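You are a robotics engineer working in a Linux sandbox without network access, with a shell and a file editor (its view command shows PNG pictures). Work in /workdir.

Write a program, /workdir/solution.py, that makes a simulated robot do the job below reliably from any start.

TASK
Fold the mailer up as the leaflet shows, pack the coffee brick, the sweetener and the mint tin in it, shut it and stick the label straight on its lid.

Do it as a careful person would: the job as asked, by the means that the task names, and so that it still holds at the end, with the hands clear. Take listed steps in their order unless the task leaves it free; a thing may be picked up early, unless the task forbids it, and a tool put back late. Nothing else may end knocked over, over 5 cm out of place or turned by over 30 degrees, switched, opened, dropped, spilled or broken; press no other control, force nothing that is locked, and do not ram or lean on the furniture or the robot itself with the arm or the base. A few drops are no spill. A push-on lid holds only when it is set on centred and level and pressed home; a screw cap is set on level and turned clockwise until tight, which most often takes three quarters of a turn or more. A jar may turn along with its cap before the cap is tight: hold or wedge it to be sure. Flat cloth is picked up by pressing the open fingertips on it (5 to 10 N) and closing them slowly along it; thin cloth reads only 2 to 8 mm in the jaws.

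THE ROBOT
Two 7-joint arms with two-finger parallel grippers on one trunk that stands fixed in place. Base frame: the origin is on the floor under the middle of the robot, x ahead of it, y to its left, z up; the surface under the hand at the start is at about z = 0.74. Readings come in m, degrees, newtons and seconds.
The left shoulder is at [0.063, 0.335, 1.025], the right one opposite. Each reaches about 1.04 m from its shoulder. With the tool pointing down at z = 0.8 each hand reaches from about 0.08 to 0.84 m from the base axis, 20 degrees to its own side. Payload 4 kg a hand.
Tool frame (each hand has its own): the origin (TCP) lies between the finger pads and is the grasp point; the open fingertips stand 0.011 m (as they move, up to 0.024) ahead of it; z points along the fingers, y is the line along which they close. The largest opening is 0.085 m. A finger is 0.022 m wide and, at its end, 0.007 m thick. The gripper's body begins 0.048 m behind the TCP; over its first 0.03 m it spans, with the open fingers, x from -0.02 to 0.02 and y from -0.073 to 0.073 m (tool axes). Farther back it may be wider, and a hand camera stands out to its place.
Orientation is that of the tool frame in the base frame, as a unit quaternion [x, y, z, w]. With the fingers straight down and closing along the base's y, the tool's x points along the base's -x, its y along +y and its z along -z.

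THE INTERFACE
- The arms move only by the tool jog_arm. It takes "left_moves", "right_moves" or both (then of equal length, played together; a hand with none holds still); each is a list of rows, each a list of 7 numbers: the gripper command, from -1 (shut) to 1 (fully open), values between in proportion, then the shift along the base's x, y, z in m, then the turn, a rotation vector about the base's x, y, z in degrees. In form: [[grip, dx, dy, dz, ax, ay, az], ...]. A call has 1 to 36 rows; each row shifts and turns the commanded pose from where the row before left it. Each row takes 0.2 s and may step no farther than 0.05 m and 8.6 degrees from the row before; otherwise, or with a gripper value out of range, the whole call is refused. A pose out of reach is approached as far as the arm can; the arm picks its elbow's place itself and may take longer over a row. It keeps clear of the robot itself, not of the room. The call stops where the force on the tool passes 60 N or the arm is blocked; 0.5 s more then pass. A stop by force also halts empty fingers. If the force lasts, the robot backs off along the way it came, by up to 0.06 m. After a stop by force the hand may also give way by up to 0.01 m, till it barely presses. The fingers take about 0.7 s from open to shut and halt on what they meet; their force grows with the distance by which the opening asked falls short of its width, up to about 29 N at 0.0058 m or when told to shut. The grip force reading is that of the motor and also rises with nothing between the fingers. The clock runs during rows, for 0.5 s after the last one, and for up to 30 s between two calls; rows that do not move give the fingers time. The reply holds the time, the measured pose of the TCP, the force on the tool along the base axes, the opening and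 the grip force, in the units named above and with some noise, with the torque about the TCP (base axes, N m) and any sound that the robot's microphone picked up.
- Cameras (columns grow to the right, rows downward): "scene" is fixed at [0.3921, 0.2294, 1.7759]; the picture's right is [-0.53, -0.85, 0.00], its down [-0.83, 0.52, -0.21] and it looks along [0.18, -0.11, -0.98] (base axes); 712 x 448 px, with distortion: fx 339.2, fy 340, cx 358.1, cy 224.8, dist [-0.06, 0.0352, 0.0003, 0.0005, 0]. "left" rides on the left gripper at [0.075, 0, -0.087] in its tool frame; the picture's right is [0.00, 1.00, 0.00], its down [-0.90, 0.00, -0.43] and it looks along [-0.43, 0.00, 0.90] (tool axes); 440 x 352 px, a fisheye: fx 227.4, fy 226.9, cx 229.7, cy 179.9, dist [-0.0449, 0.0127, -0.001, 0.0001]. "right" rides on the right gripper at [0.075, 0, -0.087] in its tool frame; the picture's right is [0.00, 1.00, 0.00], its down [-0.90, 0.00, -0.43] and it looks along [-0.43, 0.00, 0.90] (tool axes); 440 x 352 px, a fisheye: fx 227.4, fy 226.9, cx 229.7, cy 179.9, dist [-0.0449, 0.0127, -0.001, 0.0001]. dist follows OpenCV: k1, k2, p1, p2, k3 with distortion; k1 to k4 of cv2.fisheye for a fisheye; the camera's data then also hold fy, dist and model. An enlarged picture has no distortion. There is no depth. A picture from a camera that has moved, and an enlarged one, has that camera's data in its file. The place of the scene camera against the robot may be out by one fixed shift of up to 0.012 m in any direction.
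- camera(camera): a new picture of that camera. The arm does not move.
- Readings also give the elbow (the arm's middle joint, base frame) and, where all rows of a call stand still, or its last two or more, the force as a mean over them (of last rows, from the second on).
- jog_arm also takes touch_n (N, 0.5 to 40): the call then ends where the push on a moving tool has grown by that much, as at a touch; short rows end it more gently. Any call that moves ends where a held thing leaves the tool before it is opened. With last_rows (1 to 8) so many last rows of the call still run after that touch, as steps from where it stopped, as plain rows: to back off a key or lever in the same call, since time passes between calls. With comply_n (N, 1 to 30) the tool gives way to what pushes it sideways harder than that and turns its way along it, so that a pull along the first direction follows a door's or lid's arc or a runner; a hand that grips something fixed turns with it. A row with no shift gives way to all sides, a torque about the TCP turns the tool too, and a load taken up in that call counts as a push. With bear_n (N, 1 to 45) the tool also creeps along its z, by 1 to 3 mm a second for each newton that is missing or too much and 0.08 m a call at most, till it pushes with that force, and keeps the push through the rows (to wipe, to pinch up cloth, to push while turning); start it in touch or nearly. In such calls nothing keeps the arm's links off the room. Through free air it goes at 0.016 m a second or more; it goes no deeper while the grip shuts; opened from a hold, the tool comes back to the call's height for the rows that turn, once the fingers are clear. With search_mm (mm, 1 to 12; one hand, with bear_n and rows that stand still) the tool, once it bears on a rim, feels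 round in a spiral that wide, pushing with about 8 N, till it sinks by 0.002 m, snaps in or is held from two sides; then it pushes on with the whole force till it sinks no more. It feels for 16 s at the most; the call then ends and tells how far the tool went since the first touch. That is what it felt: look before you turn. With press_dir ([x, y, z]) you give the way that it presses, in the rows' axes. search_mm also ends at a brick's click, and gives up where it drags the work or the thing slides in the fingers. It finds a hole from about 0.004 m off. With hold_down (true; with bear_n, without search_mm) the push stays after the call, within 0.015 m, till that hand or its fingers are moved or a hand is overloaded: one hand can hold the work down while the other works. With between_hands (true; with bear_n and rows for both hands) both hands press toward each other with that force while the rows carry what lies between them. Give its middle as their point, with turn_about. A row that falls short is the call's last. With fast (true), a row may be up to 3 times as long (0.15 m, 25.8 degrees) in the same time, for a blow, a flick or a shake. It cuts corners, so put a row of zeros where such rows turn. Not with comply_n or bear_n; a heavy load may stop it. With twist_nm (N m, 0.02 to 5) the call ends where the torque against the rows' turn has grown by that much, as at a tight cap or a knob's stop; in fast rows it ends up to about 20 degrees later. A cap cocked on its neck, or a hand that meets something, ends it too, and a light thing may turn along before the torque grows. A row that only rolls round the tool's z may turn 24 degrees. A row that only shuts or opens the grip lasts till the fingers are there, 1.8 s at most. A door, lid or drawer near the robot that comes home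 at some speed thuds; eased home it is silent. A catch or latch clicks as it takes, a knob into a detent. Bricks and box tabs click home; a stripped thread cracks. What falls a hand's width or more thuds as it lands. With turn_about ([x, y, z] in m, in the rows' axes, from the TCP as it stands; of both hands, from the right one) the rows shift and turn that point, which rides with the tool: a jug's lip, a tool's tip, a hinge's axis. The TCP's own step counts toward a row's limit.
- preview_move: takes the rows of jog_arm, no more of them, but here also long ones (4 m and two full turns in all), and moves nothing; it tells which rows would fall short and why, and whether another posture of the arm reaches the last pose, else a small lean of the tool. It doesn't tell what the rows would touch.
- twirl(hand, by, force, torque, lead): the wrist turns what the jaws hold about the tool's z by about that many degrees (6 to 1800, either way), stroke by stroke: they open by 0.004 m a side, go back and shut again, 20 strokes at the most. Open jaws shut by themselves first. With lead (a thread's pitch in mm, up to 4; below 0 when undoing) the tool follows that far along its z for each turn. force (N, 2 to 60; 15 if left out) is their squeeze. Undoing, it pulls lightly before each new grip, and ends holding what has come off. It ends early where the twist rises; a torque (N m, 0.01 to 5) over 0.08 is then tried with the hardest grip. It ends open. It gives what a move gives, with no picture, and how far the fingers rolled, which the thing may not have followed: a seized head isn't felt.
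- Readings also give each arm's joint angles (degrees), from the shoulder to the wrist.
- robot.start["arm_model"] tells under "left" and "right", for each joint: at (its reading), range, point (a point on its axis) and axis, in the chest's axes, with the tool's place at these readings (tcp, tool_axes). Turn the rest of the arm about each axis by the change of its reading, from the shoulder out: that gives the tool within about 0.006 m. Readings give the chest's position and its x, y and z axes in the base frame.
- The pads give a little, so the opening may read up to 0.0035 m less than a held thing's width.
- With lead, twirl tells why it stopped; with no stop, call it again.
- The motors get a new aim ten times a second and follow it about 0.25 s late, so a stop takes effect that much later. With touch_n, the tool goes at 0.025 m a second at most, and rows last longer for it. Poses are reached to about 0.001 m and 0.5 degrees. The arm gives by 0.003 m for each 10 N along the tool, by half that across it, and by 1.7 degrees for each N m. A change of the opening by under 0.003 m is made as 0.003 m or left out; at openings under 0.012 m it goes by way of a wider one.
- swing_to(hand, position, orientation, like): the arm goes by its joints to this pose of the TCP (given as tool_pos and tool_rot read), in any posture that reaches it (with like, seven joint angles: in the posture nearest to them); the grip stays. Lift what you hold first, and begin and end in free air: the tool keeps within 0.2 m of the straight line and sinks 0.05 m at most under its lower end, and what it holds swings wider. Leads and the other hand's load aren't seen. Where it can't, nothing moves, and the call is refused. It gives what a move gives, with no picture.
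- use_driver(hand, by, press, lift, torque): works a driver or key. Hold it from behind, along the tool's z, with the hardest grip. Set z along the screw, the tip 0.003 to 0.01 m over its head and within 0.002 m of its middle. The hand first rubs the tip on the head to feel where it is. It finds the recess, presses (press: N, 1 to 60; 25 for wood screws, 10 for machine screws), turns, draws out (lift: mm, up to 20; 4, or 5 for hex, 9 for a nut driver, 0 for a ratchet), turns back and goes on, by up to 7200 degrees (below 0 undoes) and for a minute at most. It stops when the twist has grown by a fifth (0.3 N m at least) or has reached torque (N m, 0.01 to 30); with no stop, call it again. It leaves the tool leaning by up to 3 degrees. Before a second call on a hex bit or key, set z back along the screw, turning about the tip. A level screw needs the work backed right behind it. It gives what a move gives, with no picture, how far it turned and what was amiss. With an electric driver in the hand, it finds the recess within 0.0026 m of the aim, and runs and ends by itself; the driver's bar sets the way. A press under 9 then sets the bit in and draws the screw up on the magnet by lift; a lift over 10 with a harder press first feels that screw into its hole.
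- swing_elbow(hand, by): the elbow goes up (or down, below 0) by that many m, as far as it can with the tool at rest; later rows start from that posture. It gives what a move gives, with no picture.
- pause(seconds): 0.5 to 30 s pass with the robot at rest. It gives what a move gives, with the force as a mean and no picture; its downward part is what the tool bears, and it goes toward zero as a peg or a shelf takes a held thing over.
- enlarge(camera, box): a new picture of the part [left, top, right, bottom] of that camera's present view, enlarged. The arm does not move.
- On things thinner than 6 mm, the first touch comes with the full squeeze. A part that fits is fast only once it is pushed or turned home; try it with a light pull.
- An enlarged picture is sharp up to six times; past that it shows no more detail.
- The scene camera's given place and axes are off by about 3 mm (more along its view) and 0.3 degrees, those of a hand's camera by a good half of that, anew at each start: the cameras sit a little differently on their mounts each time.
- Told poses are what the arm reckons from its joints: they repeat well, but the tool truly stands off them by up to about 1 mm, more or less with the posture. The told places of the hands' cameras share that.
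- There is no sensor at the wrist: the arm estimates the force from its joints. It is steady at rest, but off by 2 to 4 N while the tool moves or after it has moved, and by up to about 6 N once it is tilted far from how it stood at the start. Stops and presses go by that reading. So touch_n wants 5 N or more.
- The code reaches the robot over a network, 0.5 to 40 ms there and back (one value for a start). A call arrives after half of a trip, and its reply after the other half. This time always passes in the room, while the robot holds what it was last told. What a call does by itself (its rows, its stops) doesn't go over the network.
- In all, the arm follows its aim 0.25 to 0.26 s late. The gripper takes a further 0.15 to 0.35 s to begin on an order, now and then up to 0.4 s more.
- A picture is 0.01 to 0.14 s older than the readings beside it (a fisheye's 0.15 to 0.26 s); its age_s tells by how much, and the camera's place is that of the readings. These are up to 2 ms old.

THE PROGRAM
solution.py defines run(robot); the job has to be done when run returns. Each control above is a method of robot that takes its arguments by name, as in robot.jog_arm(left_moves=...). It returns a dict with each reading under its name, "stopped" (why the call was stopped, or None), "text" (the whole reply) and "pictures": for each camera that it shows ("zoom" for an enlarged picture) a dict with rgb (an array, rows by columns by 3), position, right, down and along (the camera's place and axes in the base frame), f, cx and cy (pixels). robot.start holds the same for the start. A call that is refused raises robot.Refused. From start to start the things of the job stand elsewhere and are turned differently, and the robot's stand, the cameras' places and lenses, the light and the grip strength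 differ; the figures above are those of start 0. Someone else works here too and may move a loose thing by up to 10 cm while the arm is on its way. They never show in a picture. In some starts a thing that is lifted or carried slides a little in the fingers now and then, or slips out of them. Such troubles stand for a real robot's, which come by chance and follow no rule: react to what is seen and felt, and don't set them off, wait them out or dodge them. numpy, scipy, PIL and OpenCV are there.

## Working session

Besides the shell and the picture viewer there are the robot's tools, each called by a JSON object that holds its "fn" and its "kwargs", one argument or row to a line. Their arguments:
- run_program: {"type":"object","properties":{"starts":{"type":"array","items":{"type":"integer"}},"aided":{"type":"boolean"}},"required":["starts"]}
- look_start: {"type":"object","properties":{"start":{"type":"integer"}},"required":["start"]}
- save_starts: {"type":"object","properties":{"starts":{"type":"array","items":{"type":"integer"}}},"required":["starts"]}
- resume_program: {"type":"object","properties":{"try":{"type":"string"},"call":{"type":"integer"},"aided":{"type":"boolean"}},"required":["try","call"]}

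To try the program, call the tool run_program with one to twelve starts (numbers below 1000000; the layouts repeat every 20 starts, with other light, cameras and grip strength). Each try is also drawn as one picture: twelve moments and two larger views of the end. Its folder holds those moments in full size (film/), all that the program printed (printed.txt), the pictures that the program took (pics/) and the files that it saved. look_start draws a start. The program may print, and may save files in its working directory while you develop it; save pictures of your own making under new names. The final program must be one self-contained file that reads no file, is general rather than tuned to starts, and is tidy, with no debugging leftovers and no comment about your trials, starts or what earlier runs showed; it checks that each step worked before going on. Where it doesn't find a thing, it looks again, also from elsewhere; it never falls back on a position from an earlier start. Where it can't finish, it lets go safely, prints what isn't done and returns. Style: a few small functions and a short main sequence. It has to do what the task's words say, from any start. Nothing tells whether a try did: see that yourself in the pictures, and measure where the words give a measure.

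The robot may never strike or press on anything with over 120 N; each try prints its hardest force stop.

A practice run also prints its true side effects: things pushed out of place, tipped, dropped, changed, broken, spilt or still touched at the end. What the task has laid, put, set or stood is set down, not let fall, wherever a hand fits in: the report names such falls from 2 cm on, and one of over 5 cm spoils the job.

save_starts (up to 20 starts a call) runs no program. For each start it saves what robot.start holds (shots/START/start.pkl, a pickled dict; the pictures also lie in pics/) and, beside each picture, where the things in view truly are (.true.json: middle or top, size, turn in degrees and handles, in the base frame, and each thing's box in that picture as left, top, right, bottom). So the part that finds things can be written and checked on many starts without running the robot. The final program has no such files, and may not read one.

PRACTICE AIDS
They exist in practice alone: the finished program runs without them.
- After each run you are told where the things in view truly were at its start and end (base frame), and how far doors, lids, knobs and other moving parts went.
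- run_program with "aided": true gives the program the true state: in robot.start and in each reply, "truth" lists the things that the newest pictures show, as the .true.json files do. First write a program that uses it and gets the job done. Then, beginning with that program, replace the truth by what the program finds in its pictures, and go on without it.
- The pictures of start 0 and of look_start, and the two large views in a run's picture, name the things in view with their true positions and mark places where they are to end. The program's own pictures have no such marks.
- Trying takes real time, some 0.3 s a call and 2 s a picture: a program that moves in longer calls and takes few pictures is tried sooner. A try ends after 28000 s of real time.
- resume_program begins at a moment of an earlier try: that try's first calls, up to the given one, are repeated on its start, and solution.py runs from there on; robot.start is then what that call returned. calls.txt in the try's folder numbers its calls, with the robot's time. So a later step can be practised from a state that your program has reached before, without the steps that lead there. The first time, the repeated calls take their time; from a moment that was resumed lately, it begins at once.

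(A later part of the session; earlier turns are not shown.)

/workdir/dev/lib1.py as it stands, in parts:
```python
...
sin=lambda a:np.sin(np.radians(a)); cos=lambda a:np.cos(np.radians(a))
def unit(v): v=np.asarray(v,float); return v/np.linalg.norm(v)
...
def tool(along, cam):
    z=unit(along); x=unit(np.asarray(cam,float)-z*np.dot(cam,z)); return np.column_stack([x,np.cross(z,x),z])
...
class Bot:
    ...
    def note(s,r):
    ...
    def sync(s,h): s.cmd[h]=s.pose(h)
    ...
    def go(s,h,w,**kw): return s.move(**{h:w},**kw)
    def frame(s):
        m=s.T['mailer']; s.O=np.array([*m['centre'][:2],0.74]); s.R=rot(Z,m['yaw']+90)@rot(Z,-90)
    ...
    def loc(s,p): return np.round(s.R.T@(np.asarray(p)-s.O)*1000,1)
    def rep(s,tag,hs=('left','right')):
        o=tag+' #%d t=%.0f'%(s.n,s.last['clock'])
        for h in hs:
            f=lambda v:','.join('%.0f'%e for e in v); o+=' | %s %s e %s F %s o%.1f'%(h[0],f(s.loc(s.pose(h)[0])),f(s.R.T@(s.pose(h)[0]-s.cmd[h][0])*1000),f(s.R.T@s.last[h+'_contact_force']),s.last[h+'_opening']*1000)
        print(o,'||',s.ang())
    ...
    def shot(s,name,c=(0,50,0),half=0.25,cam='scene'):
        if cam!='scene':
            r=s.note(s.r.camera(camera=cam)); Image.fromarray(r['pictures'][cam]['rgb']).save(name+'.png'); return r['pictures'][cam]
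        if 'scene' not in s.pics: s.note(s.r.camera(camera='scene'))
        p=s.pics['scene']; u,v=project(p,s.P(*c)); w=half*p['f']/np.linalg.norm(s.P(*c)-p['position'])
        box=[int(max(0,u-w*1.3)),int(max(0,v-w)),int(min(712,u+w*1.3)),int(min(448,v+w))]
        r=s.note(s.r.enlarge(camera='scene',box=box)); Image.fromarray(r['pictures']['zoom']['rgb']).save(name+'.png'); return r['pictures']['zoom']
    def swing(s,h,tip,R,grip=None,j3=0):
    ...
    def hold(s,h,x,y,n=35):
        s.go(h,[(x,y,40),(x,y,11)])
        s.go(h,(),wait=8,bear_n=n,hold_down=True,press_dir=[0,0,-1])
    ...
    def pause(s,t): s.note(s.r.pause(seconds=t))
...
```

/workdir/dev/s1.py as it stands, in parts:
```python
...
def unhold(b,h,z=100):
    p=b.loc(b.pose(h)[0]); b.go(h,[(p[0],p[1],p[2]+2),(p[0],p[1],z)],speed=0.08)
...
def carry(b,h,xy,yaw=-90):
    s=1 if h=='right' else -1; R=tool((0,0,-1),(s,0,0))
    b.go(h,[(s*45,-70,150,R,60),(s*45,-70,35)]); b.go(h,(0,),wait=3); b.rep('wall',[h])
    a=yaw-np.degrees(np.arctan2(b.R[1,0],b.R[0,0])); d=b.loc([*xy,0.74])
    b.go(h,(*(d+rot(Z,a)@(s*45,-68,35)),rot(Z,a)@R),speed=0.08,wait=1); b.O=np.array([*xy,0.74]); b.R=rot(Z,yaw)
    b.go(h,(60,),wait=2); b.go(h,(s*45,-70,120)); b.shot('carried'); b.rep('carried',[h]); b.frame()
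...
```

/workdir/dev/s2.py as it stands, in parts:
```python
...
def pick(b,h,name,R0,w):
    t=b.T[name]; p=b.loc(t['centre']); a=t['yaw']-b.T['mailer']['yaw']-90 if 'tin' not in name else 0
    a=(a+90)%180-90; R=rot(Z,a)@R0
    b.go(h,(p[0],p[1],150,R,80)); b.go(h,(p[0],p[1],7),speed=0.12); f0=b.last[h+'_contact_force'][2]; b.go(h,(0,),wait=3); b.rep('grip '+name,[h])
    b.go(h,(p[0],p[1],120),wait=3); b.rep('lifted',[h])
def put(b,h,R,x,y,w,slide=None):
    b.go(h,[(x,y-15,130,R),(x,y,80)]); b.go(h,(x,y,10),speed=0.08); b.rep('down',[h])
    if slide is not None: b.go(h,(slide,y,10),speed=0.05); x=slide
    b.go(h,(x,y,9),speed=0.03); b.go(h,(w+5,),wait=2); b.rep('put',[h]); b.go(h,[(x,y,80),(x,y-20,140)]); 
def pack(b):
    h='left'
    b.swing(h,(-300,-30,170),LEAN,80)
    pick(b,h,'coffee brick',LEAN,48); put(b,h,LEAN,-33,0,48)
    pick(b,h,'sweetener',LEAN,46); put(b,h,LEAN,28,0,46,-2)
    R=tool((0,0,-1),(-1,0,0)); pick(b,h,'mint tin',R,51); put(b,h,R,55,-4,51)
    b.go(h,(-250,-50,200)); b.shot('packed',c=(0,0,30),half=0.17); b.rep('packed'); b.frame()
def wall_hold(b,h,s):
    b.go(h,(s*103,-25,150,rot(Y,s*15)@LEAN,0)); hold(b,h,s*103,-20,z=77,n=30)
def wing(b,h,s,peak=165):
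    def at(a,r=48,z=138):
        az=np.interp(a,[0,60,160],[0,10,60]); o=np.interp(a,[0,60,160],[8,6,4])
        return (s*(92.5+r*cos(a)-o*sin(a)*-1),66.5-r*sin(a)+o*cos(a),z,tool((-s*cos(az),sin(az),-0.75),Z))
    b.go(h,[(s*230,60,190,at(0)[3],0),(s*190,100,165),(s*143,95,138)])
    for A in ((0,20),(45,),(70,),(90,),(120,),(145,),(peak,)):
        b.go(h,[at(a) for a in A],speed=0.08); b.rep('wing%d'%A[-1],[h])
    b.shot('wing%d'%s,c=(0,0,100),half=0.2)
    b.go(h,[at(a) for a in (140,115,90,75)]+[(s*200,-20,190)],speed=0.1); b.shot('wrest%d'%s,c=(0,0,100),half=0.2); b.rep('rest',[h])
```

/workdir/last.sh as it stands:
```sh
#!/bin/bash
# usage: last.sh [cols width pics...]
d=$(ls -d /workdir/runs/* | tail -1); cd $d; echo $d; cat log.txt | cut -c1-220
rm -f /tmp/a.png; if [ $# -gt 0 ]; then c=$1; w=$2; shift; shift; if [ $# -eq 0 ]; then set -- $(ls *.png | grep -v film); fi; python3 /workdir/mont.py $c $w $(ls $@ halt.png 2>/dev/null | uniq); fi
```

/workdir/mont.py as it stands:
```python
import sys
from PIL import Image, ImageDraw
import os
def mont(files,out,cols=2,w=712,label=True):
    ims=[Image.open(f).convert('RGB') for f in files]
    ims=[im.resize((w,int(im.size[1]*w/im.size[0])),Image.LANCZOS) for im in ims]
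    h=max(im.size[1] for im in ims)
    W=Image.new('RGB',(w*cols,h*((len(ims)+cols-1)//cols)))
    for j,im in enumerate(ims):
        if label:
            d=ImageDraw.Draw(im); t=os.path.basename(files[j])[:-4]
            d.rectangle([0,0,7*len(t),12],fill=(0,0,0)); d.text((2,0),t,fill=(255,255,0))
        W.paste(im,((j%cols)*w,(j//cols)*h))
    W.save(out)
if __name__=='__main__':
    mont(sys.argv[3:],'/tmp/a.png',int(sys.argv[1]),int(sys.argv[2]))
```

```bash
cd /workdir; ./last.sh 3 480
```

```text
/workdir/runs/044_start2
   swing left [12.2, 6.2, -24.9, 130.0, 33.1, 31.8, -68.0]
grip coffee brick #6 t=516 | l -394,-30,8 e -0,-0,0 F 1,1,1 o48.0 || [0. 0.] -85.0 0 lid=-2 rlw=-0 tf=23
lifted #7 t=518 | l -393,-30,120 e -0,0,-0 F 1,2,0 o48.0 || [0. 0.] -85.0 0 fw=91 llw=-1 lid=-2 rlw=-0 tf=23
down #9 t=523 | l -34,1,10 e -0,1,0 F -1,0,-1 o48.0 || [0. 0.] -85.0 0 fw=91 lid=-2
put #11 t=526 | l -34,1,9 e -1,1,0 F -1,0,-1 o53.2 || [-1.   0.1] -85.0 0 fw=91 lid=-1
grip sweetener #15 t=534 | l -370,64,7 e 0,0,0 F -1,0,-1 o45.2 || [-1.   0.1] -85.0 0 llw=-1 rlw=-0
lifted #16 t=536 | l -370,64,120 e 0,1,-0 F -0,-0,-1 o45.2 || [-1.   0.1] -85.0 0 llw=-1 rlw=-0 tf=23
down #18 t=541 | l 28,1,10 e 0,1,0 F -1,0,-0 o45.2 || [-1.   0.1] -85.0 0 fw=91 lid=-1
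put #21 t=544 | l -2,1,9 e -0,1,0 F 0,1,-1 o51.2 || [-1.   0.1] -85.0 0 fw=91
grip mint tin #25 t=553 | l -281,158,7 e 1,1,0 F 0,0,-0 o51.2 || [-33.6  52.1] -95.0 0 llw=-1 rlw=-0
lifted #26 t=555 | l -281,158,120 e 0,1,0 F 0,0,-1 o51.2 || [-33.6  52.1] -95.0 0 llw=-1 lid=-1 rlw=-0
down #28 t=560 | l 60,-1,25 e 5,3,15 F -2,-1,20 o50.8 || [110.1 -26.7] -110.0 0 fw=91 llw=1 lid=-2 rlw=-0
put #30 t=563 | l 59,-0,25 e 4,3,16 F -0,0,-0 o56.4 || [110.1 -26.7] -110.0 0 fw=91 llw=1 lid=-2 rlw=-0
packed #33 t=568 | l -249,-48,201 e 1,1,1 F 0,1,-0 o56.4 | r 238,-71,200 e -0,-0,-0 F 0,-1,1 o0.0 || [110.1 -26.7] -110.0 0 fw=91 llw=1 lid=-2 rlw=-0 tf=18
   swing right [-79.5, 33.6, -27.0, 111.0, -29.5, 73.1, 139.8]
wing20 #41 t=591 | r 141,58,138 e 1,1,-0 F 1,3,1 o0.0 || [0.9 0.3] -111.0 0 fw=91 llw=1 rlw=13
wing45 #42 t=592 | r 132,38,138 e 1,1,0 F 3,3,0 o0.0 || [ 1.3 -0.6] -111.0 1 llw=1 rlw=31
wing70 #43 t=593 | r 115,24,138 e 1,1,0 F 2,2,0 o0.0 || [ 1.3 -0.6] -111.0 2 llw=1 rlw=61
wing90 #44 t=594 | r 99,19,138 e 1,0,0 F 3,1,1 o0.0 || [ 1.3 -0.6] -111.0 2 llw=1 rlw=89
   TEXT right hand out of reach, approached as far as the arm can: row 1 (row 1: joint 4, 7 at its end (1 is at the shoulder); short by 0.01 m and 5.0 degrees)
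   STOP 
HALT #45 t=595 | l -103,-16,76 e 3,9,22 F -3,-0,28 o0.0 | r 95,20,139 e 0,0,0 F 3,2,0 o0.0 || [ 1.3 -0.6] -111.0 2 llw=1 rlw=96
```

View /tmp/a.png

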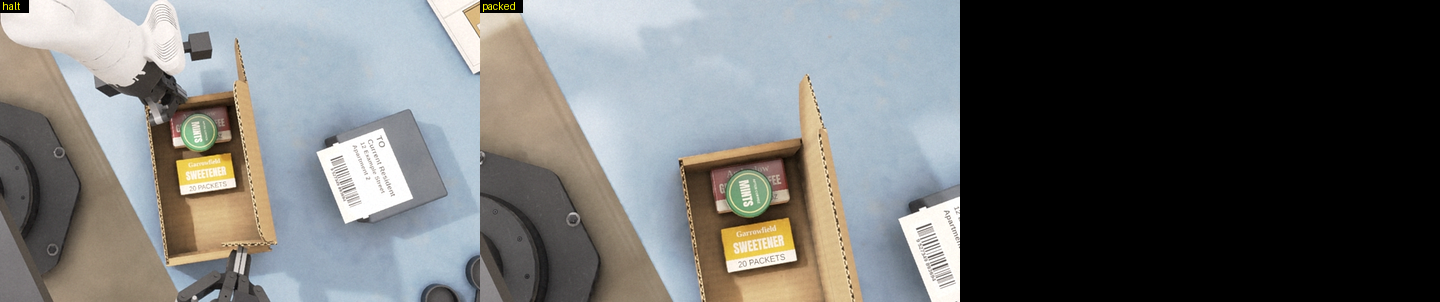

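```bash
cd /workdir; python3 - <<'EOF'
s=open('/workdir/dev/s2.py').read()
s=s.replace("b.go(h,(p[0],p[1],150,R,80));","b.go(h,[(-280,-60,140),(p[0],p[1],130,R,80)]);")
s=s.replace("b.go(h,[(x,y-15,130,R),(x,y,80)])","b.go(h,[(-280,-60,130,R),(x,y-35,130),(x,y,85)])").replace("(x,y-20,140)","(x,y-35,130)")
s=s.replace("az=np.interp(a,[0,60,160],[0,10,60])","az=np.interp(a,[0,60,160],[0,10,50])")
s=s.replace("for A in ((0,20),(45,),(70,),(90,),(120,),(145,),(peak,)):","for A in ((0,20,45,70,90),(120,145),(peak,)):")
s+='''
def shut_lid(b,h):
    H=np.array([66.5,70.1])
    def clamp(al,psi,r=48,w=82):
        L=np.array([-cos(al),sin(al)]); N=np.array([sin(al),cos(al)]); C=H+129.6*L
        f=180-al+psi; F=C+r*np.array([cos(f),sin(f)])+1.2*np.array([sin(f),-cos(f)])
        q=F-H-1.2*N; u=q@L-np.sqrt(w*w-(q@N)**2); B=H+u*L+1.2*N
        d=unit(B-F); a=np.array([d[1],-d[0]]); c=(F+B)/2+a*12.5
        return (0,c[0],c[1],tool((0,a[0],a[1]),(1,0,0)),w)
    R=tool((0,0,-1),(1,0,0))
    b.go(h,[(230,0,300,R,82),(0,45,300),(0,45,165)])
    for y,z in ((20,160),(0,150),(-20,135)): b.go(h,(0,y,z),speed=0.06); b.rep('lid',[h])
    for a in ((42,67),(39,80),(36,92),(33,102),(30,108),(26,108),(22,106,38)):
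        w=clamp(*a); b.go(h,w,speed=0.04); b.rep('v%d'%a[0],[h]); b.shot('v%d'%a[0],c=(0,0,80),half=0.15)
    for y,z in ((-35,84),(-42,76),(-55,68),(-70,58)): b.go(h,(0,y,z,R,82),speed=0.04); b.rep('home',[h])
    b.go(h,[(0,-70,150),(250,-50,200)]); b.shot('shut',c=(0,0,80),half=0.15); b.rep('shut',[h])
'''
open('/workdir/dev/s2.py','w').write(s)
EOF
cat > dev/e4.py <<'EOF'
def main(b):
    b.only=('lid','tf','llw','rlw','fw')
    b.note(b.r.camera(camera='scene')); b.frame()
    carry(b,'right',(0.50,0.0)); b.go('right',(250,-60,200))
    pack(b)
    wall_hold(b,'left',-1)
    b.swing('right',(230,0,200),tool((-1,0,-0.75),Z),0)
    wing(b,'right',1)
    unhold(b,'left',130); b.sync('left'); b.go('left',(-230,-30,200)); b.frame()
    wall_hold(b,'right',1)
    b.swing('left',(-230,0,200),tool((1,0,-0.75),Z),0)
    wing(b,'left',-1)
    unhold(b,'right',130); b.sync('right'); b.go('right',(230,-30,200)); b.frame()
    wall_hold(b,'left',-1)
    shut_lid(b,'right')
EOF
sed -i 's/b.go(h,(s\*103,-25,150,rot(Y,s\*15)@LEAN,0)); hold(b,h,s\*103,-20,z=77,n=30)/b.go(h,[(s*200,-40,170,rot(Y,s*35)@LEAN,0),(s*103,-25,150)]); hold(b,h,s*103,-20,z=77,n=30)/' dev/s2.py
cat dev/lib1.py dev/s1.py dev/s2.py dev/e4.py > solution.py
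```

```text
(no output)
```

{"fn": "resume_program", "kwargs": {
  "try": "043_start2",
  "call": 252,
  "aided": true
}}

```text
start 2: the program ran to its end; ended at 673 s after 82 calls; force stops 1, the hardest at 65 N; side effects: parcel lid is still touched; parcel flap is still touched; parcel left side is still touched; parcel left roll is still touched; picture: runs/045_start2/film.png
truly, at the start (base frame, m): mailer middle [0.445, -0.063, 0.741], turned -80.0 degrees; coffee brick middle [0.381, 0.233, 0.751], turned -73.0 degrees; mailer inside top [0.449, -0.063, 0.743], turned -80.0 degrees; sweetener middle [0.478, 0.256, 0.75], turned 18.0 degrees; mint tin middle [0.58, 0.189, 0.75], turned -108.0 degrees; label middle [0.611, -0.319, 0.815], turned -100.0 degrees; mailer right outer wall middle [0.469, -0.199, 0.741], turned to 0.0 degrees (shut 90.0, open 0.0); mailer right wall top middle [0.476, -0.236, 0.741], turned to 0.0 degrees (shut 90.0, open 0.0); mailer right back ear middle [0.566, -0.174, 0.741], turned to 0.0 degrees (shut 90.0, open 0.0); mailer right inner wall middle [0.483, -0.273, 0.741], turned to 0.0 degrees (shut 90.0, open 0.0); mailer right front ear middle [0.37, -0.209, 0.741], turned to -0.0 degrees (shut 90.0, open 0.0); label feeder middle [0.646, -0.325, 0.777], turned -100.0 degrees; mailer left back ear middle [0.52, 0.082, 0.741], turned to 0.0 degrees (shut 90.0, open 0.0); mailer left inner wall middle [0.407, 0.146, 0.741], turned to 0.0 degrees (shut 90.0, open 0.0); mailer back wall middle [0.544, -0.045, 0.741], turned to -0.0 degrees (shut 90.0, open 0.0); mailer left lid wing middle [0.622, 0.089, 0.741], turned to 0.0 degrees (shut 90.0, open 0.0)
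truly, at the end (base frame, m): mailer middle [0.497, -0.001, 0.741], turned -90.0 degrees; coffee brick middle [0.497, 0.066, 0.754], turned -3.0 degrees; mailer inside top [0.501, -0.001, 0.743], turned -90.0 degrees; sweetener middle [0.497, 0.0, 0.753], turned 0.0 degrees; mint tin middle [0.492, -0.056, 0.753], turned -109.0 degrees; label middle [0.611, -0.319, 0.815], turned -100.0 degrees; mailer tuck flap middle [0.496, -0.001, 0.955], turned to 17.6 degrees (shut 90.0, open 0.0); mailer left wall top middle [0.497, 0.099, 0.811], turned to 88.8 degrees (shut 90.0, open 0.0); mailer left lid wing middle [0.515, 0.094, 0.862], turned to 83.2 degrees (shut 90.0, open 0.0); mailer left outer wall middle [0.497, 0.102, 0.776], turned to 89.8 degrees (shut 90.0, open 0.0); mailer left inner wall middle [0.497, 0.095, 0.777], turned to 90.6 degrees (shut 90.0, open 0.0); mailer lid middle [0.54, -0.001, 0.871], turned to 22.5 degrees (shut 90.0, open 0.0); mailer right lid wing middle [0.516, -0.096, 0.862], turned to 83.5 degrees (shut 90.0, open 0.0); mailer front wall middle [0.431, -0.002, 0.776], turned to 90.1 degrees (shut 90.0, open 0.0); mailer right wall top middle [0.498, -0.102, 0.811], turned to 89.2 degrees (shut 90.0, open 0.0); mailer back wall middle [0.564, -0.001, 0.776], turned to 89.5 degrees (shut 90.0, open 0.0)
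truly, parts that move: mailer right outer wall turns from 90 (shut) to 0 (open) degrees: 0 at the start, 0 to 90.4 on the way, 89.6 at the end; mailer right wall top turns from 90 (shut) to 0 (open) degrees: 0 at the start, 0 to 91.2 on the way, 89.2 at the end; mailer right back ear turns from 90 (shut) to 0 (open) degrees: 0 at the start, 0 to 90 on the way, 89.6 at the end; mailer right inner wall turns from 90 (shut) to 0 (open) degrees: 0 at the start, 0 to 88.7 on the way, 88.7 at the end; mailer right front ear turns from 90 (shut) to 0 (open) degrees: -0 at the start, -0 to 90 on the way, 89.6 at the end; mailer left back ear turns from 90 (shut) to 0 (open) degrees: 0 at the start, 0 to 89.9 on the way, 89.6 at the end; mailer left inner wall turns from 90 (shut) to 0 (open) degrees: 0 at the start, 0 to 93.8 on the way, 90.6 at the end; mailer back wall turns from 90 (shut) to 0 (open) degrees: -0 at the start, -0 to 90.6 on the way, 89.5 at the end
```

```bash
cd /workdir; ./last.sh 4 400
```

```text
/workdir/runs/045_start2
wall #3 t=508 | r 44,-70,35 e -1,0,-0 F 1,-0,2 o2.8 || [-0.3 -4. ] -85.0 0 fw=90 lid=-1
carried #7 t=513 | r 44,-70,120 e -1,-0,-0 F 0,1,1 o60.4 || [-0. -2.] -90.0 0 fw=90 lid=-1 rlw=-0 tf=23
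   swing left [-12.5, 9.7, -20.7, 125.8, 15.3, 24.0, -20.0]
grip coffee brick #13 t=530 | l -284,-114,7 e 0,-0,0 F -0,2,0 o48.0 || [0. 0.] -90.0 0 llw=-1 rlw=-0
lifted #14 t=532 | l -284,-114,120 e 0,-0,-1 F 0,2,1 o48.0 || [0. 0.] -90.0 0 llw=-1 rlw=-0
down #16 t=538 | l -33,0,10 e -0,0,0 F -1,0,1 o48.0 || [0. 0.] -90.0 0 fw=90 lid=-1
put #18 t=540 | l -33,1,8 e -0,1,-1 F -0,0,1 o53.2 || [0. 0.] -90.0 0 fw=90 lid=-1
grip sweetener #22 t=548 | l -269,-19,7 e -0,0,0 F 0,-1,-1 o45.2 || [0. 0.] -90.0 0 llw=-1 rlw=-0
lifted #23 t=550 | l -269,-19,120 e -0,0,-0 F -0,0,-1 o45.2 || [0. 0.] -90.0 0 llw=-1 rlw=-0
down #25 t=556 | l 28,0,10 e -0,0,0 F -1,-2,1 o45.2 || [0. 0.] -90.0 0 fw=90 lid=-1
put #28 t=559 | l -2,0,8 e -0,0,-1 F -1,0,-0 o51.2 || [0. 0.] -90.0 0 fw=90
grip mint tin #32 t=570 | l -189,83,7 e -0,1,0 F 0,1,-1 o50.8 || [-1.  1.] -90.0 0 fw=90 llw=1 lid=1 rlw=-0
lifted #33 t=571 | l -190,83,120 e -1,1,-0 F -0,1,-2 o50.8 || [-1.  1.] -90.0 0 llw=1 lid=1 rlw=-0 tf=23
down #35 t=578 | l 54,-4,10 e -1,-0,0 F 1,-1,1 o50.8 || [-1.  1.] -90.0 0 fw=90 lid=-1 rlw=-0
put #37 t=580 | l 54,-4,9 e -1,0,-0 F 1,-0,-1 o56.4 || [-1.  0.] -90.0 0 fw=90 lid=-1 rlw=-0
packed #40 t=584 | l -251,-50,201 e -1,-0,1 F 0,-0,-0 o56.4 | r 249,-61,200 e -1,-1,-0 F 0,0,1 o60.4 || [-1. -1.] -90.0 0 llw=1 rlw=-0
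   swing right [-42.9, 41.6, -35.1, 98.6, -32.6, 63.4, 121.9]
wing90 #49 t=612 | r 99,18,138 e 1,-0,0 F 3,2,1 o0.0 || [ 1. -0.] -90.0 2 llw=1 rlw=88
wing145 #50 t=614 | r 56,34,138 e 0,-1,1 F 2,0,0 o0.0 || [ 1. -0.] -90.0 1 llw=1 lid=-2 rlw=144 tf=22
wing165 #51 t=615 | r 47,49,138 e 0,-1,0 F 2,-2,1 o0.0 || [ 1. -0.] -90.0 1 llw=1 lid=-4 rlw=160 tf=22
rest #54 t=619 | r 200,-20,191 e -0,-0,1 F 0,2,1 o0.0 || [ 1. -0.] -90.0 0 fw=90 llw=1 lid=-0 rlw=84 tf=22
   swing left [-43.0, 41.7, -35.2, 98.7, -32.8, 63.5, 122.4]
wing90 #64 t=642 | l -99,19,139 e -1,0,1 F -2,4,0 o0.0 || [-0. -1.] -89.0 2 llw=86 rlw=84
wing145 #65 t=643 | l -56,35,138 e -0,-1,0 F -3,2,0 o0.0 || [-0. -1.] -90.0 1 llw=145 lid=-2 rlw=84 tf=22
wing165 #66 t=644 | l -48,49,138 e -0,-1,-0 F -2,0,-1 o0.0 || [-0. -1.] -90.0 1 llw=160 lid=-4 rlw=84 tf=22
rest #69 t=648 | l -200,-20,190 e -0,-0,0 F 0,1,2 o0.0 || [-0. -1.] -90.0 0 fw=90 llw=83 lid=-1 rlw=84
lid #78 t=670 | r 0,27,176 e 0,7,16 F 4,0,23 o85.6 || [0. 1.] -90.0 0 fw=90 llw=83 lid=1 rlw=84 tf=41
lid #79 t=671 | r 0,9,174 e 0,9,24 F 6,-2,33 o85.6 || [0. 1.] -90.0 0 fw=90 llw=83 lid=9 rlw=84 tf=34
lid #80 t=672 | r -0,-16,164 e -0,4,29 F 10,-14,46 o85.6 || [0. 1.] -90.0 0 fw=90 llw=84 lid=30 rlw=84 tf=17
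   STOP stopped in row 3 (right hand): the force on the tool passed its limit at 65 N (the reading
HALT #81 t=673 | l -104,-16,77 e 2,7,17 F -2,2,4 o0.0 | r -1,-18,168 e 0,0,0 F 0,-2,8 o85.2 || [-1.  1.] -90.0 0 fw=90 llw=83 lid=22 rlw=84 tf=18
```

View /tmp/a.png

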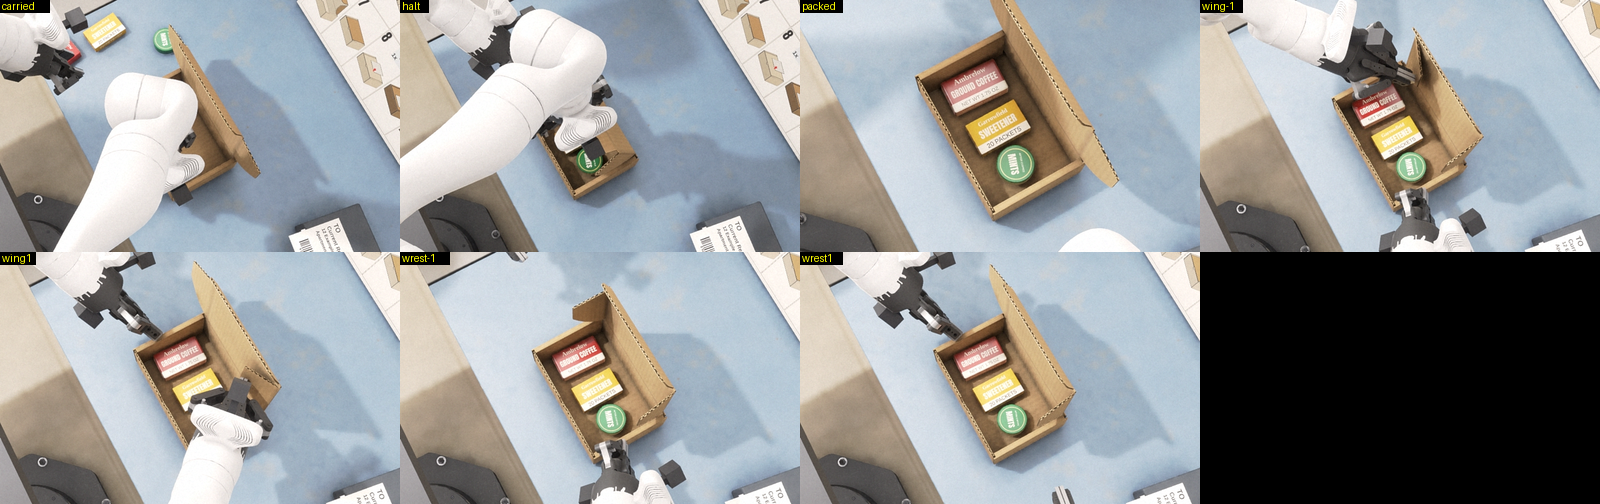

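```bash
cd /workdir; python3 - <<'EOF'
s=open('/workdir/dev/s2.py').read()
s=s.replace("def wing(b,h,s,peak=165):","def wing(b,h,s,peak=184):").replace("def at(a,r=48,z=138):","def at(a,r=48,z=130):").replace("(s*143,95,138)","(s*143,95,130)").replace("(120,145),(peak,)","(120,145,165),(peak,)").replace("for a in (140,115,90,75)]","for a in (160,140,115,90,75)]")
i=s.index("    R=tool((0,0,-1),(1,0,0))\n    b.go(h,[(230,0,300")
s=s[:i]+'''    R=tool((0,0,-1),(1,0,0))
    def back(al,u): return (0,66.5-u*cos(al)+1.2*sin(al)-41,70.1+u*sin(al)+1.2*cos(al)-12.5,R,82)
    b.go(h,[(230,0,240,R,82),(0,42,250),(0,42,172)])
    for a in ((88,112),(78,112),(68,112),(58,108),(50,90)): b.go(h,back(*a),speed=0.06); b.rep('lid%d'%a[0],[h])
    for a in ((46,90),(40,96),(34,104),(30,109),(26,109),(22,107,38)):
        w=clamp(*a); b.go(h,w,speed=0.04); b.rep('v%d'%a[0],[h]); b.shot('v%d'%a[0],c=(0,0,80),half=0.15)
    for a in ((18,68),(10,85),(3,105),(0,112),(-5,112)): b.go(h,back(*a),speed=0.04); b.rep('home',[h])
    b.go(h,[(0,-85,150),(250,-50,200)]); b.shot('shut',c=(0,0,80),half=0.15); b.rep('shut',[h])
def fold_flap(b,h):
    R=tool((0,0,-1),(1,0,0)); f=lambda y,z,w=60:(0,y+w/2,z-6,R,w)
    b.go(h,[(230,0,290,R,60),(200,120,290),f(85,290),f(80,246)])
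    for y,z in ((58,244),(42,238),(28,222),(22,200),(22,178),(26,160)): b.go(h,f(y,z),speed=0.06); b.rep('flap',[h])
    b.go(h,(0,55,150,30),speed=0.04,wait=1); b.rep('c30',[h]); b.go(h,(0,64,150,0),speed=0.04,wait=3); b.rep('c0',[h])
    b.go(h,(0,40,160,82),wait=2); b.go(h,[(0,40,250),(230,0,250)]); b.shot('flap',c=(0,0,100),half=0.2); b.rep('rest',[h])
'''
open('/workdir/dev/s2.py','w').write(s)
EOF
cat > dev/e4.py <<'EOF'
def main(b):
    b.only=('lid','tf','llw','rlw','fw')
    b.note(b.r.camera(camera='scene')); b.frame()
    wall_hold(b,'left',-1)
    fold_flap(b,'right')
    b.swing('right',(230,0,200),tool((-1,0,-0.75),Z),0)
    wing(b,'right',1)
    unhold(b,'left',130); b.sync('left'); b.go('left',(-230,-30,200)); b.frame()
    wall_hold(b,'right',1)
    b.swing('left',(-230,0,200),tool((1,0,-0.75),Z),0)
    wing(b,'left',-1)
    unhold(b,'right',130); b.sync('right'); b.go('right',(230,-30,200)); b.frame()
    wall_hold(b,'left',-1)
    shut_lid(b,'right')
    unhold(b,'left',130); b.sync('left'); b.go('left',(-230,-30,200)); b.pause(10); b.shot('end',c=(0,0,80),half=0.15); b.rep('end')
EOF
cat dev/lib1.py dev/s1.py dev/s2.py dev/e4.py > solution.py
```

```text
(no output)
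```

{"fn": "resume_program", "kwargs": {
  "try": "045_start2",
  "call": 292,
  "aided": true
}}

```text
start 2: the program ran to its end; ended at 726 s after 79 calls; force stops 0; side effects: none; picture: runs/046_start2/film.png
truly, at the start (base frame, m): mailer middle [0.445, -0.063, 0.741], turned -80.0 degrees; coffee brick middle [0.381, 0.233, 0.751], turned -73.0 degrees; mailer inside top [0.449, -0.063, 0.743], turned -80.0 degrees; sweetener middle [0.478, 0.256, 0.75], turned 18.0 degrees; mint tin middle [0.58, 0.189, 0.75], turned -108.0 degrees; label middle [0.611, -0.319, 0.815], turned -100.0 degrees; mailer right outer wall middle [0.469, -0.199, 0.741], turned to 0.0 degrees (shut 90.0, open 0.0); mailer right wall top middle [0.476, -0.236, 0.741], turned to 0.0 degrees (shut 90.0, open 0.0); mailer right back ear middle [0.566, -0.174, 0.741], turned to 0.0 degrees (shut 90.0, open 0.0); mailer right inner wall middle [0.483, -0.273, 0.741], turned to 0.0 degrees (shut 90.0, open 0.0); mailer right front ear middle [0.37, -0.209, 0.741], turned to -0.0 degrees (shut 90.0, open 0.0); label feeder middle [0.646, -0.325, 0.777], turned -100.0 degrees; mailer left back ear middle [0.52, 0.082, 0.741], turned to 0.0 degrees (shut 90.0, open 0.0); mailer left inner wall middle [0.407, 0.146, 0.741], turned to 0.0 degrees (shut 90.0, open 0.0); mailer back wall middle [0.544, -0.045, 0.741], turned to -0.0 degrees (shut 90.0, open 0.0); mailer left lid wing middle [0.622, 0.089, 0.741], turned to 0.0 degrees (shut 90.0, open 0.0)
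truly, at the end (base frame, m): mailer middle [0.436, -0.003, 0.741], turned -107.0 degrees; coffee brick middle [0.457, 0.061, 0.754], turned -20.0 degrees; mailer inside top [0.44, -0.004, 0.743], turned -107.0 degrees; sweetener middle [0.436, -0.002, 0.753], turned -18.0 degrees; mint tin middle [0.417, -0.055, 0.753], turned -124.0 degrees; label middle [0.611, -0.319, 0.815], turned -100.0 degrees; mailer left lid wing middle [0.463, 0.085, 0.837], turned to 90.4 degrees (shut 90.0, open 0.0); mailer right lid wing middle [0.41, -0.089, 0.837], turned to 93.5 degrees (shut 90.0, open 0.0); mailer left wall top middle [0.466, 0.093, 0.811], turned to 85.2 degrees (shut 90.0, open 0.0); mailer right wall top middle [0.407, -0.099, 0.811], turned to 89.5 degrees (shut 90.0, open 0.0); mailer left outer wall middle [0.466, 0.096, 0.776], turned to 89.6 degrees (shut 90.0, open 0.0); mailer left inner wall middle [0.464, 0.089, 0.777], turned to 94.1 degrees (shut 90.0, open 0.0); mailer right back ear middle [0.442, -0.109, 0.774], turned to 89.6 degrees (shut 90.0, open 0.0); mailer right outer wall middle [0.406, -0.102, 0.776], turned to 89.6 degrees (shut 90.0, open 0.0); mailer right inner wall middle [0.408, -0.095, 0.777], turned to 89.9 degrees (shut 90.0, open 0.0); mailer right front ear middle [0.373, -0.088, 0.775], turned to 89.6 degrees (shut 90.0, open 0.0)
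truly, parts that move: mailer right outer wall turns from 90 (shut) to 0 (open) degrees: 0 at the start, 0 to 90.3 on the way, 89.6 at the end; mailer right wall top turns from 90 (shut) to 0 (open) degrees: 0 at the start, 0 to 91.2 on the way, 89.5 at the end; mailer right back ear turns from 90 (shut) to 0 (open) degrees: 0 at the start, 0 to 90 on the way, 89.6 at the end; mailer right inner wall turns from 90 (shut) to 0 (open) degrees: 0 at the start, 0 to 89.9 on the way, 89.9 at the end; mailer right front ear turns from 90 (shut) to 0 (open) degrees: -0 at the start, -0 to 90 on the way, 89.6 at the end; mailer left back ear turns from 90 (shut) to 0 (open) degrees: 0 at the start, 0 to 89.6 on the way, 89.6 at the end; mailer left inner wall turns from 90 (shut) to 0 (open) degrees: 0 at the start, 0 to 94.1 on the way, 94.1 at the end; mailer back wall turns from 90 (shut) to 0 (open) degrees: -0 at the start, -0 to 91.1 on the way, 91.1 at the end
```

```bash
cd /workdir; ./last.sh 4 400
```

```text
/workdir/runs/046_start2
flap #8 t=599 | r -1,88,239 e -1,0,1 F -0,0,-1 o60.4 || [1. 1.] -90.0 0 fw=90 llw=1 lid=0 rlw=-0 tf=22
flap #9 t=600 | r 0,72,232 e 0,-0,-0 F 1,0,0 o60.4 || [1. 1.] -90.0 0 fw=90 llw=1 lid=4 rlw=-0 tf=29
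flap #10 t=601 | r 0,58,216 e 0,0,0 F 0,1,2 o60.8 || [ 1. -0.] -90.0 0 fw=90 llw=1 lid=8 rlw=-0 tf=40
flap #11 t=602 | r -1,52,196 e -1,-0,2 F 1,0,6 o61.2 || [ 1. -0.] -90.0 0 fw=90 llw=1 lid=10 rlw=-0 tf=74
flap #12 t=602 | r -1,50,177 e -1,-1,5 F 1,-2,9 o61.6 || [ 1. -0.] -90.0 0 fw=90 llw=1 lid=13 rlw=-0 tf=122
flap #13 t=603 | r -0,55,155 e -0,-1,1 F -0,-2,4 o61.2 || [ 1. -0.] -90.0 0 fw=90 llw=1 lid=4 rlw=-0 tf=138
c30 #14 t=604 | r -0,55,150 e -0,-0,0 F 0,-0,4 o30.8 || [1. 1.] -90.0 0 fw=90 llw=1 lid=-0 rlw=-0 tf=150
c0 #15 t=607 | r -0,64,149 e -0,-0,-1 F -1,-1,-2 o10.0 || [ 1. -0.] -90.0 0 fw=90 llw=1 lid=0 rlw=-0 tf=172
rest #18 t=611 | r 230,-0,250 e -0,-0,-0 F -1,1,0 o82.4 || [ 6. -9.] -95.0 1 fw=90 llw=1 lid=1 rlw=-0 tf=94
   swing right [-42.9, 41.6, -35.0, 98.7, -32.7, 63.5, 122.2]
wing90 #22 t=630 | r 100,20,130 e 3,1,0 F 3,3,2 o0.0 || [  6. -10.] -95.0 4 llw=1 rlw=90
wing165 #23 t=632 | r 47,49,130 e 0,-1,0 F 2,-1,1 o0.0 || [ 6. -9.] -95.0 1 llw=1 lid=-5 rlw=172 tf=94
wing184 #24 t=633 | r 44,64,129 e -0,-2,-1 F 2,-4,0 o0.0 || [ 5. -8.] -95.0 2 lid=-12 rlw=172 tf=94
rest #27 t=638 | r 200,-20,190 e 0,-0,-0 F -0,2,1 o0.0 || [ 5. -8.] -94.0 0 fw=90 llw=1 lid=-1 rlw=94
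   swing left [-39.1, 43.4, -32.5, 93.6, -31.6, 68.0, 122.3]
wing90 #37 t=660 | l -99,19,130 e -1,0,0 F -2,3,2 o0.0 || [0. 0.] -94.0 1 llw=90 rlw=94
wing165 #38 t=662 | l -47,50,130 e 0,-0,0 F -1,1,2 o0.0 || [0. 0.] -94.0 0 llw=161 lid=-4 rlw=94 tf=94
wing184 #39 t=663 | l -45,65,130 e -0,-0,0 F -2,-1,0 o0.0 || [0. 0.] -94.0 0 llw=172 lid=-7 rlw=94 tf=94
rest #42 t=668 | l -201,-20,190 e -1,0,-0 F -1,2,2 o0.0 || [0. 0.] -94.0 0 fw=90 llw=90 lid=-1 rlw=94
lid88 #51 t=689 | r -0,24,170 e -0,1,-0 F 0,1,0 o82.8 || [0. 0.] -94.0 0 fw=90 llw=90 lid=2 rlw=94 tf=94
lid78 #52 t=690 | r -0,4,167 e -0,1,-0 F 0,1,-1 o82.8 || [0. 0.] -94.0 0 fw=90 llw=90 lid=10 rlw=94 tf=94
lid68 #53 t=691 | r -1,-14,162 e -1,1,-0 F 1,3,-2 o83.2 || [0. 0.] -94.0 0 fw=90 llw=90 lid=19 rlw=94 tf=94
lid58 #54 t=692 | r -0,-30,151 e -0,0,1 F -1,2,2 o83.2 || [0. 0.] -94.0 0 fw=90 llw=90 lid=30 rlw=94 tf=94
lid50 #55 t=693 | r -1,-31,128 e -1,0,0 F -1,2,3 o83.2 || [0. 0.] -94.0 0 fw=90 llw=90 lid=38 rlw=94 tf=93
v46 #56 t=694 | r -1,-19,115 e -1,1,3 F 1,1,4 o83.2 || [0. 0.] -94.0 0 fw=90 llw=90 lid=39 rlw=94 tf=93
v40 #58 t=696 | r -1,-19,101 e -1,1,2 F 0,0,4 o82.4 || [0. 0.] -94.0 0 fw=90 llw=90 lid=46 rlw=94 tf=99
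v34 #60 t=697 | r -1,-17,88 e -1,0,2 F -0,-1,5 o83.2 || [0. 0.] -94.0 0 fw=90 llw=90 lid=54 rlw=94 tf=106
v30 #62 t=699 | r -1,-14,81 e -1,0,2 F -0,-0,6 o83.6 || [0. 0.] -94.0 0 fw=90 llw=90 lid=57 rlw=94 tf=110
v26 #64 t=700 | r -1,-15,75 e -1,-0,2 F -0,-1,4 o83.6 || [0. 0.] -94.0 0 fw=90 llw=90 lid=62 rlw=94 tf=110
v22 #66 t=701 | r -1,-16,75 e -1,1,3 F 1,-0,4 o84.0 || [0. 0.] -94.0 0 fw=90 llw=90 lid=64 rlw=94 tf=110
   STOP stopped in row 3 (right hand): the held thing left the tool; the commanded pose is now the
home #69 t=704 | r -0,-38,81 e -0,1,1 F 0,2,3 o82.4 || [ 1.2 -2.9] -95.0 0 fw=90 llw=90 lid=70 rlw=94 tf=103
home #70 t=705 | r 0,-56,75 e 0,2,2 F 2,4,4 o82.8 || [  3.2 -16.8] -101.0 0 fw=90 llw=90 lid=75 rlw=94 tf=101
home #71 t=706 | r -1,-74,73 e -1,6,8 F 3,5,16 o85.6 || [  2.4 -34.9] -107.0 0 fw=90 llw=90 lid=76 rlw=94 tf=101
home #72 t=707 | r -2,-77,71 e -2,9,12 F 3,6,21 o86.0 || [  0.8 -40. ] -107.0 0 fw=90 llw=90 lid=76 rlw=94 tf=101
home #73 t=708 | r -2,-73,68 e -2,13,19 F 5,8,32 o86.4 || [  0.8 -40. ] -107.0 0 fw=90 llw=90 lid=76 rlw=94 tf=101
shut #75 t=711 | r 251,-50,200 e 1,-0,-0 F -1,-1,0 o82.8 || [  2.7 -52.9] -107.0 0 fw=90 llw=90 lid=45 rlw=94 tf=94
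end #79 t=726 | l -229,-31,200 e 1,-1,-0 F 1,1,1 o0.0 | r 250,-50,200 e -0,0,-0 F -0,-1,-0 o82.8 || [  2.7 -52.9] -107.0 0 llw=90 rlw=94
```

View /tmp/a.png

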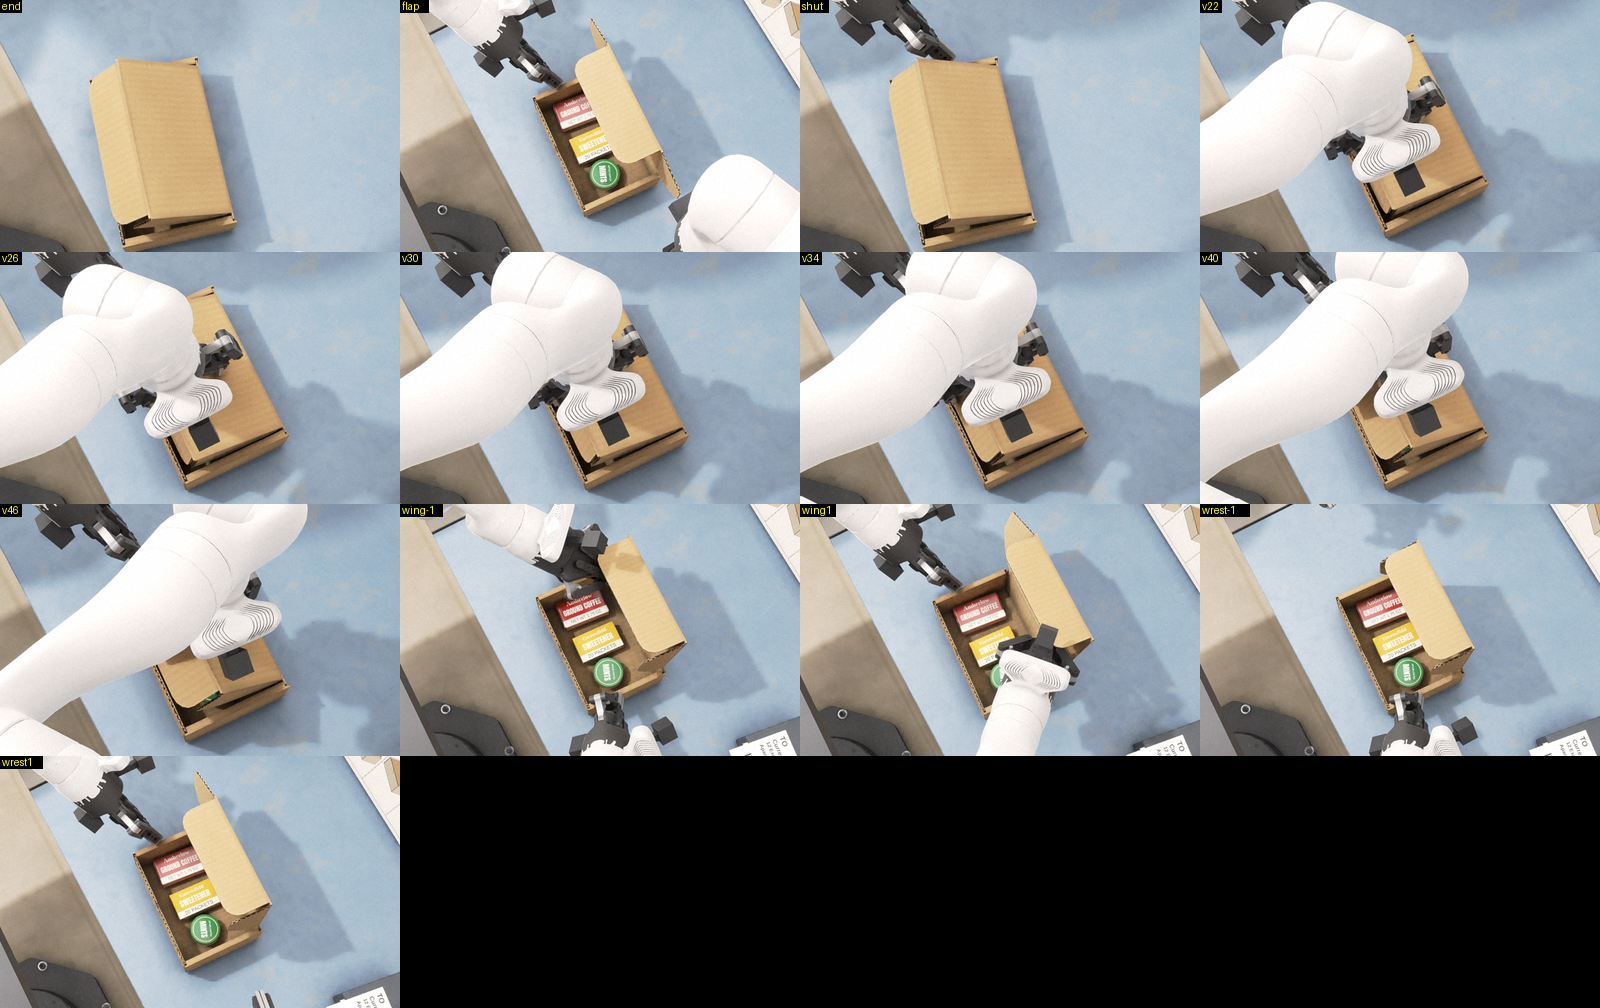

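```bash
cd /workdir; python3 - <<'EOF'
s=open('/workdir/dev/s2.py').read()
i=s.index("def wall_hold"); j=s.index("def wing(")
s=s[:i]+'''def wall_hold(b,h,s):
    b.go(h,[(s*200,-40,170,tool((-s*0.27,0,-1),(s,0,0)),60),(s*112,-15,130)]); hold(b,h,s*106,-15,z=66,n=32,side=(s*3,0)); b.rep('hold',[h])
'''+s[j:]
s=s.replace("for a in ((18,68),(10,85),(3,105),(0,112),(-5,112)): b.go(h,back(*a),speed=0.04); b.rep('home',[h])","""def down(al,u,t):
        B=H+u*np.array([-cos(al),sin(al)])+1.2*np.array([sin(al),cos(al)]); a=np.array([sin(t),-cos(t)]); c=B-42*np.array([cos(t),sin(t)])+12.5*a
        return (0,*c,tool((0,*a),(1,0,0)),84)
    for a in ((18,56,0),(12,56,-4),(6,56,-7),(0,56,-10),(-4,56,-10),(-8,56,-10)): b.go(h,down(*a),speed=0.04); b.rep('home')""")
s=s.replace("b.go(h,[(0,-85,150),(250,-50,200)]); b.shot('shut'","b.go(h,(0,-35,110)); b.rep('off',[h]); b.go(h,(0,-50,110,R,0),wait=2); b.go(h,(0,-50,75),speed=0.05); b.go(h,(0,-50,62),speed=0.03,wait=3); b.rep('press',[h]); b.go(h,[(0,-50,150),(250,-50,200)]); b.shot('shut'")
s=s.replace("; b.shot('v%d'%a[0],c=(0,0,80),half=0.15)","").replace("for a in ((88,112),(78,112),(68,112),(58,108),(50,90)): b.go(h,back(*a),speed=0.06); b.rep('lid%d'%a[0],[h])","b.go(h,[back(*a) for a in ((88,112),(78,112),(68,112),(58,108),(50,90))],speed=0.06); b.rep('lid',[h])")
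open('/workdir/dev/s2.py','w').write(s)
EOF
cat > dev/e4.py <<'EOF'
def main(b):
    b.only=('lid','tf','llw','rlw','fw')
    b.note(b.r.camera(camera='scene')); b.frame()
    unhold(b,'right',130); b.sync('right'); b.go('right',(230,-30,200)); b.frame()
    b.swing('left',(-200,-40,170),tool((0.27,0,-1),(-1,0,0)),60)
    wall_hold(b,'left',-1)
    shut_lid(b,'right')
    unhold(b,'left',130); b.sync('left'); b.go('left',(-230,-30,200)); b.pause(10); b.shot('end',c=(0,0,80),half=0.15); b.rep('end')
    t=b.T['label']; p=b.loc(t['centre']); b.shot('label',c=p,half=0.1)
    b.swing('right',p+(0,-130,60),tool((0,1,-0.5),Z),60); b.shot('l1',cam='right')
    b.swing('right',p+(-130,-40,40),tool((1,0,-0.4),Z),60); b.shot('l2',cam='right')
EOF
cat dev/lib1.py dev/s1.py dev/s2.py dev/e4.py > solution.py
```

```text
(no output)
```

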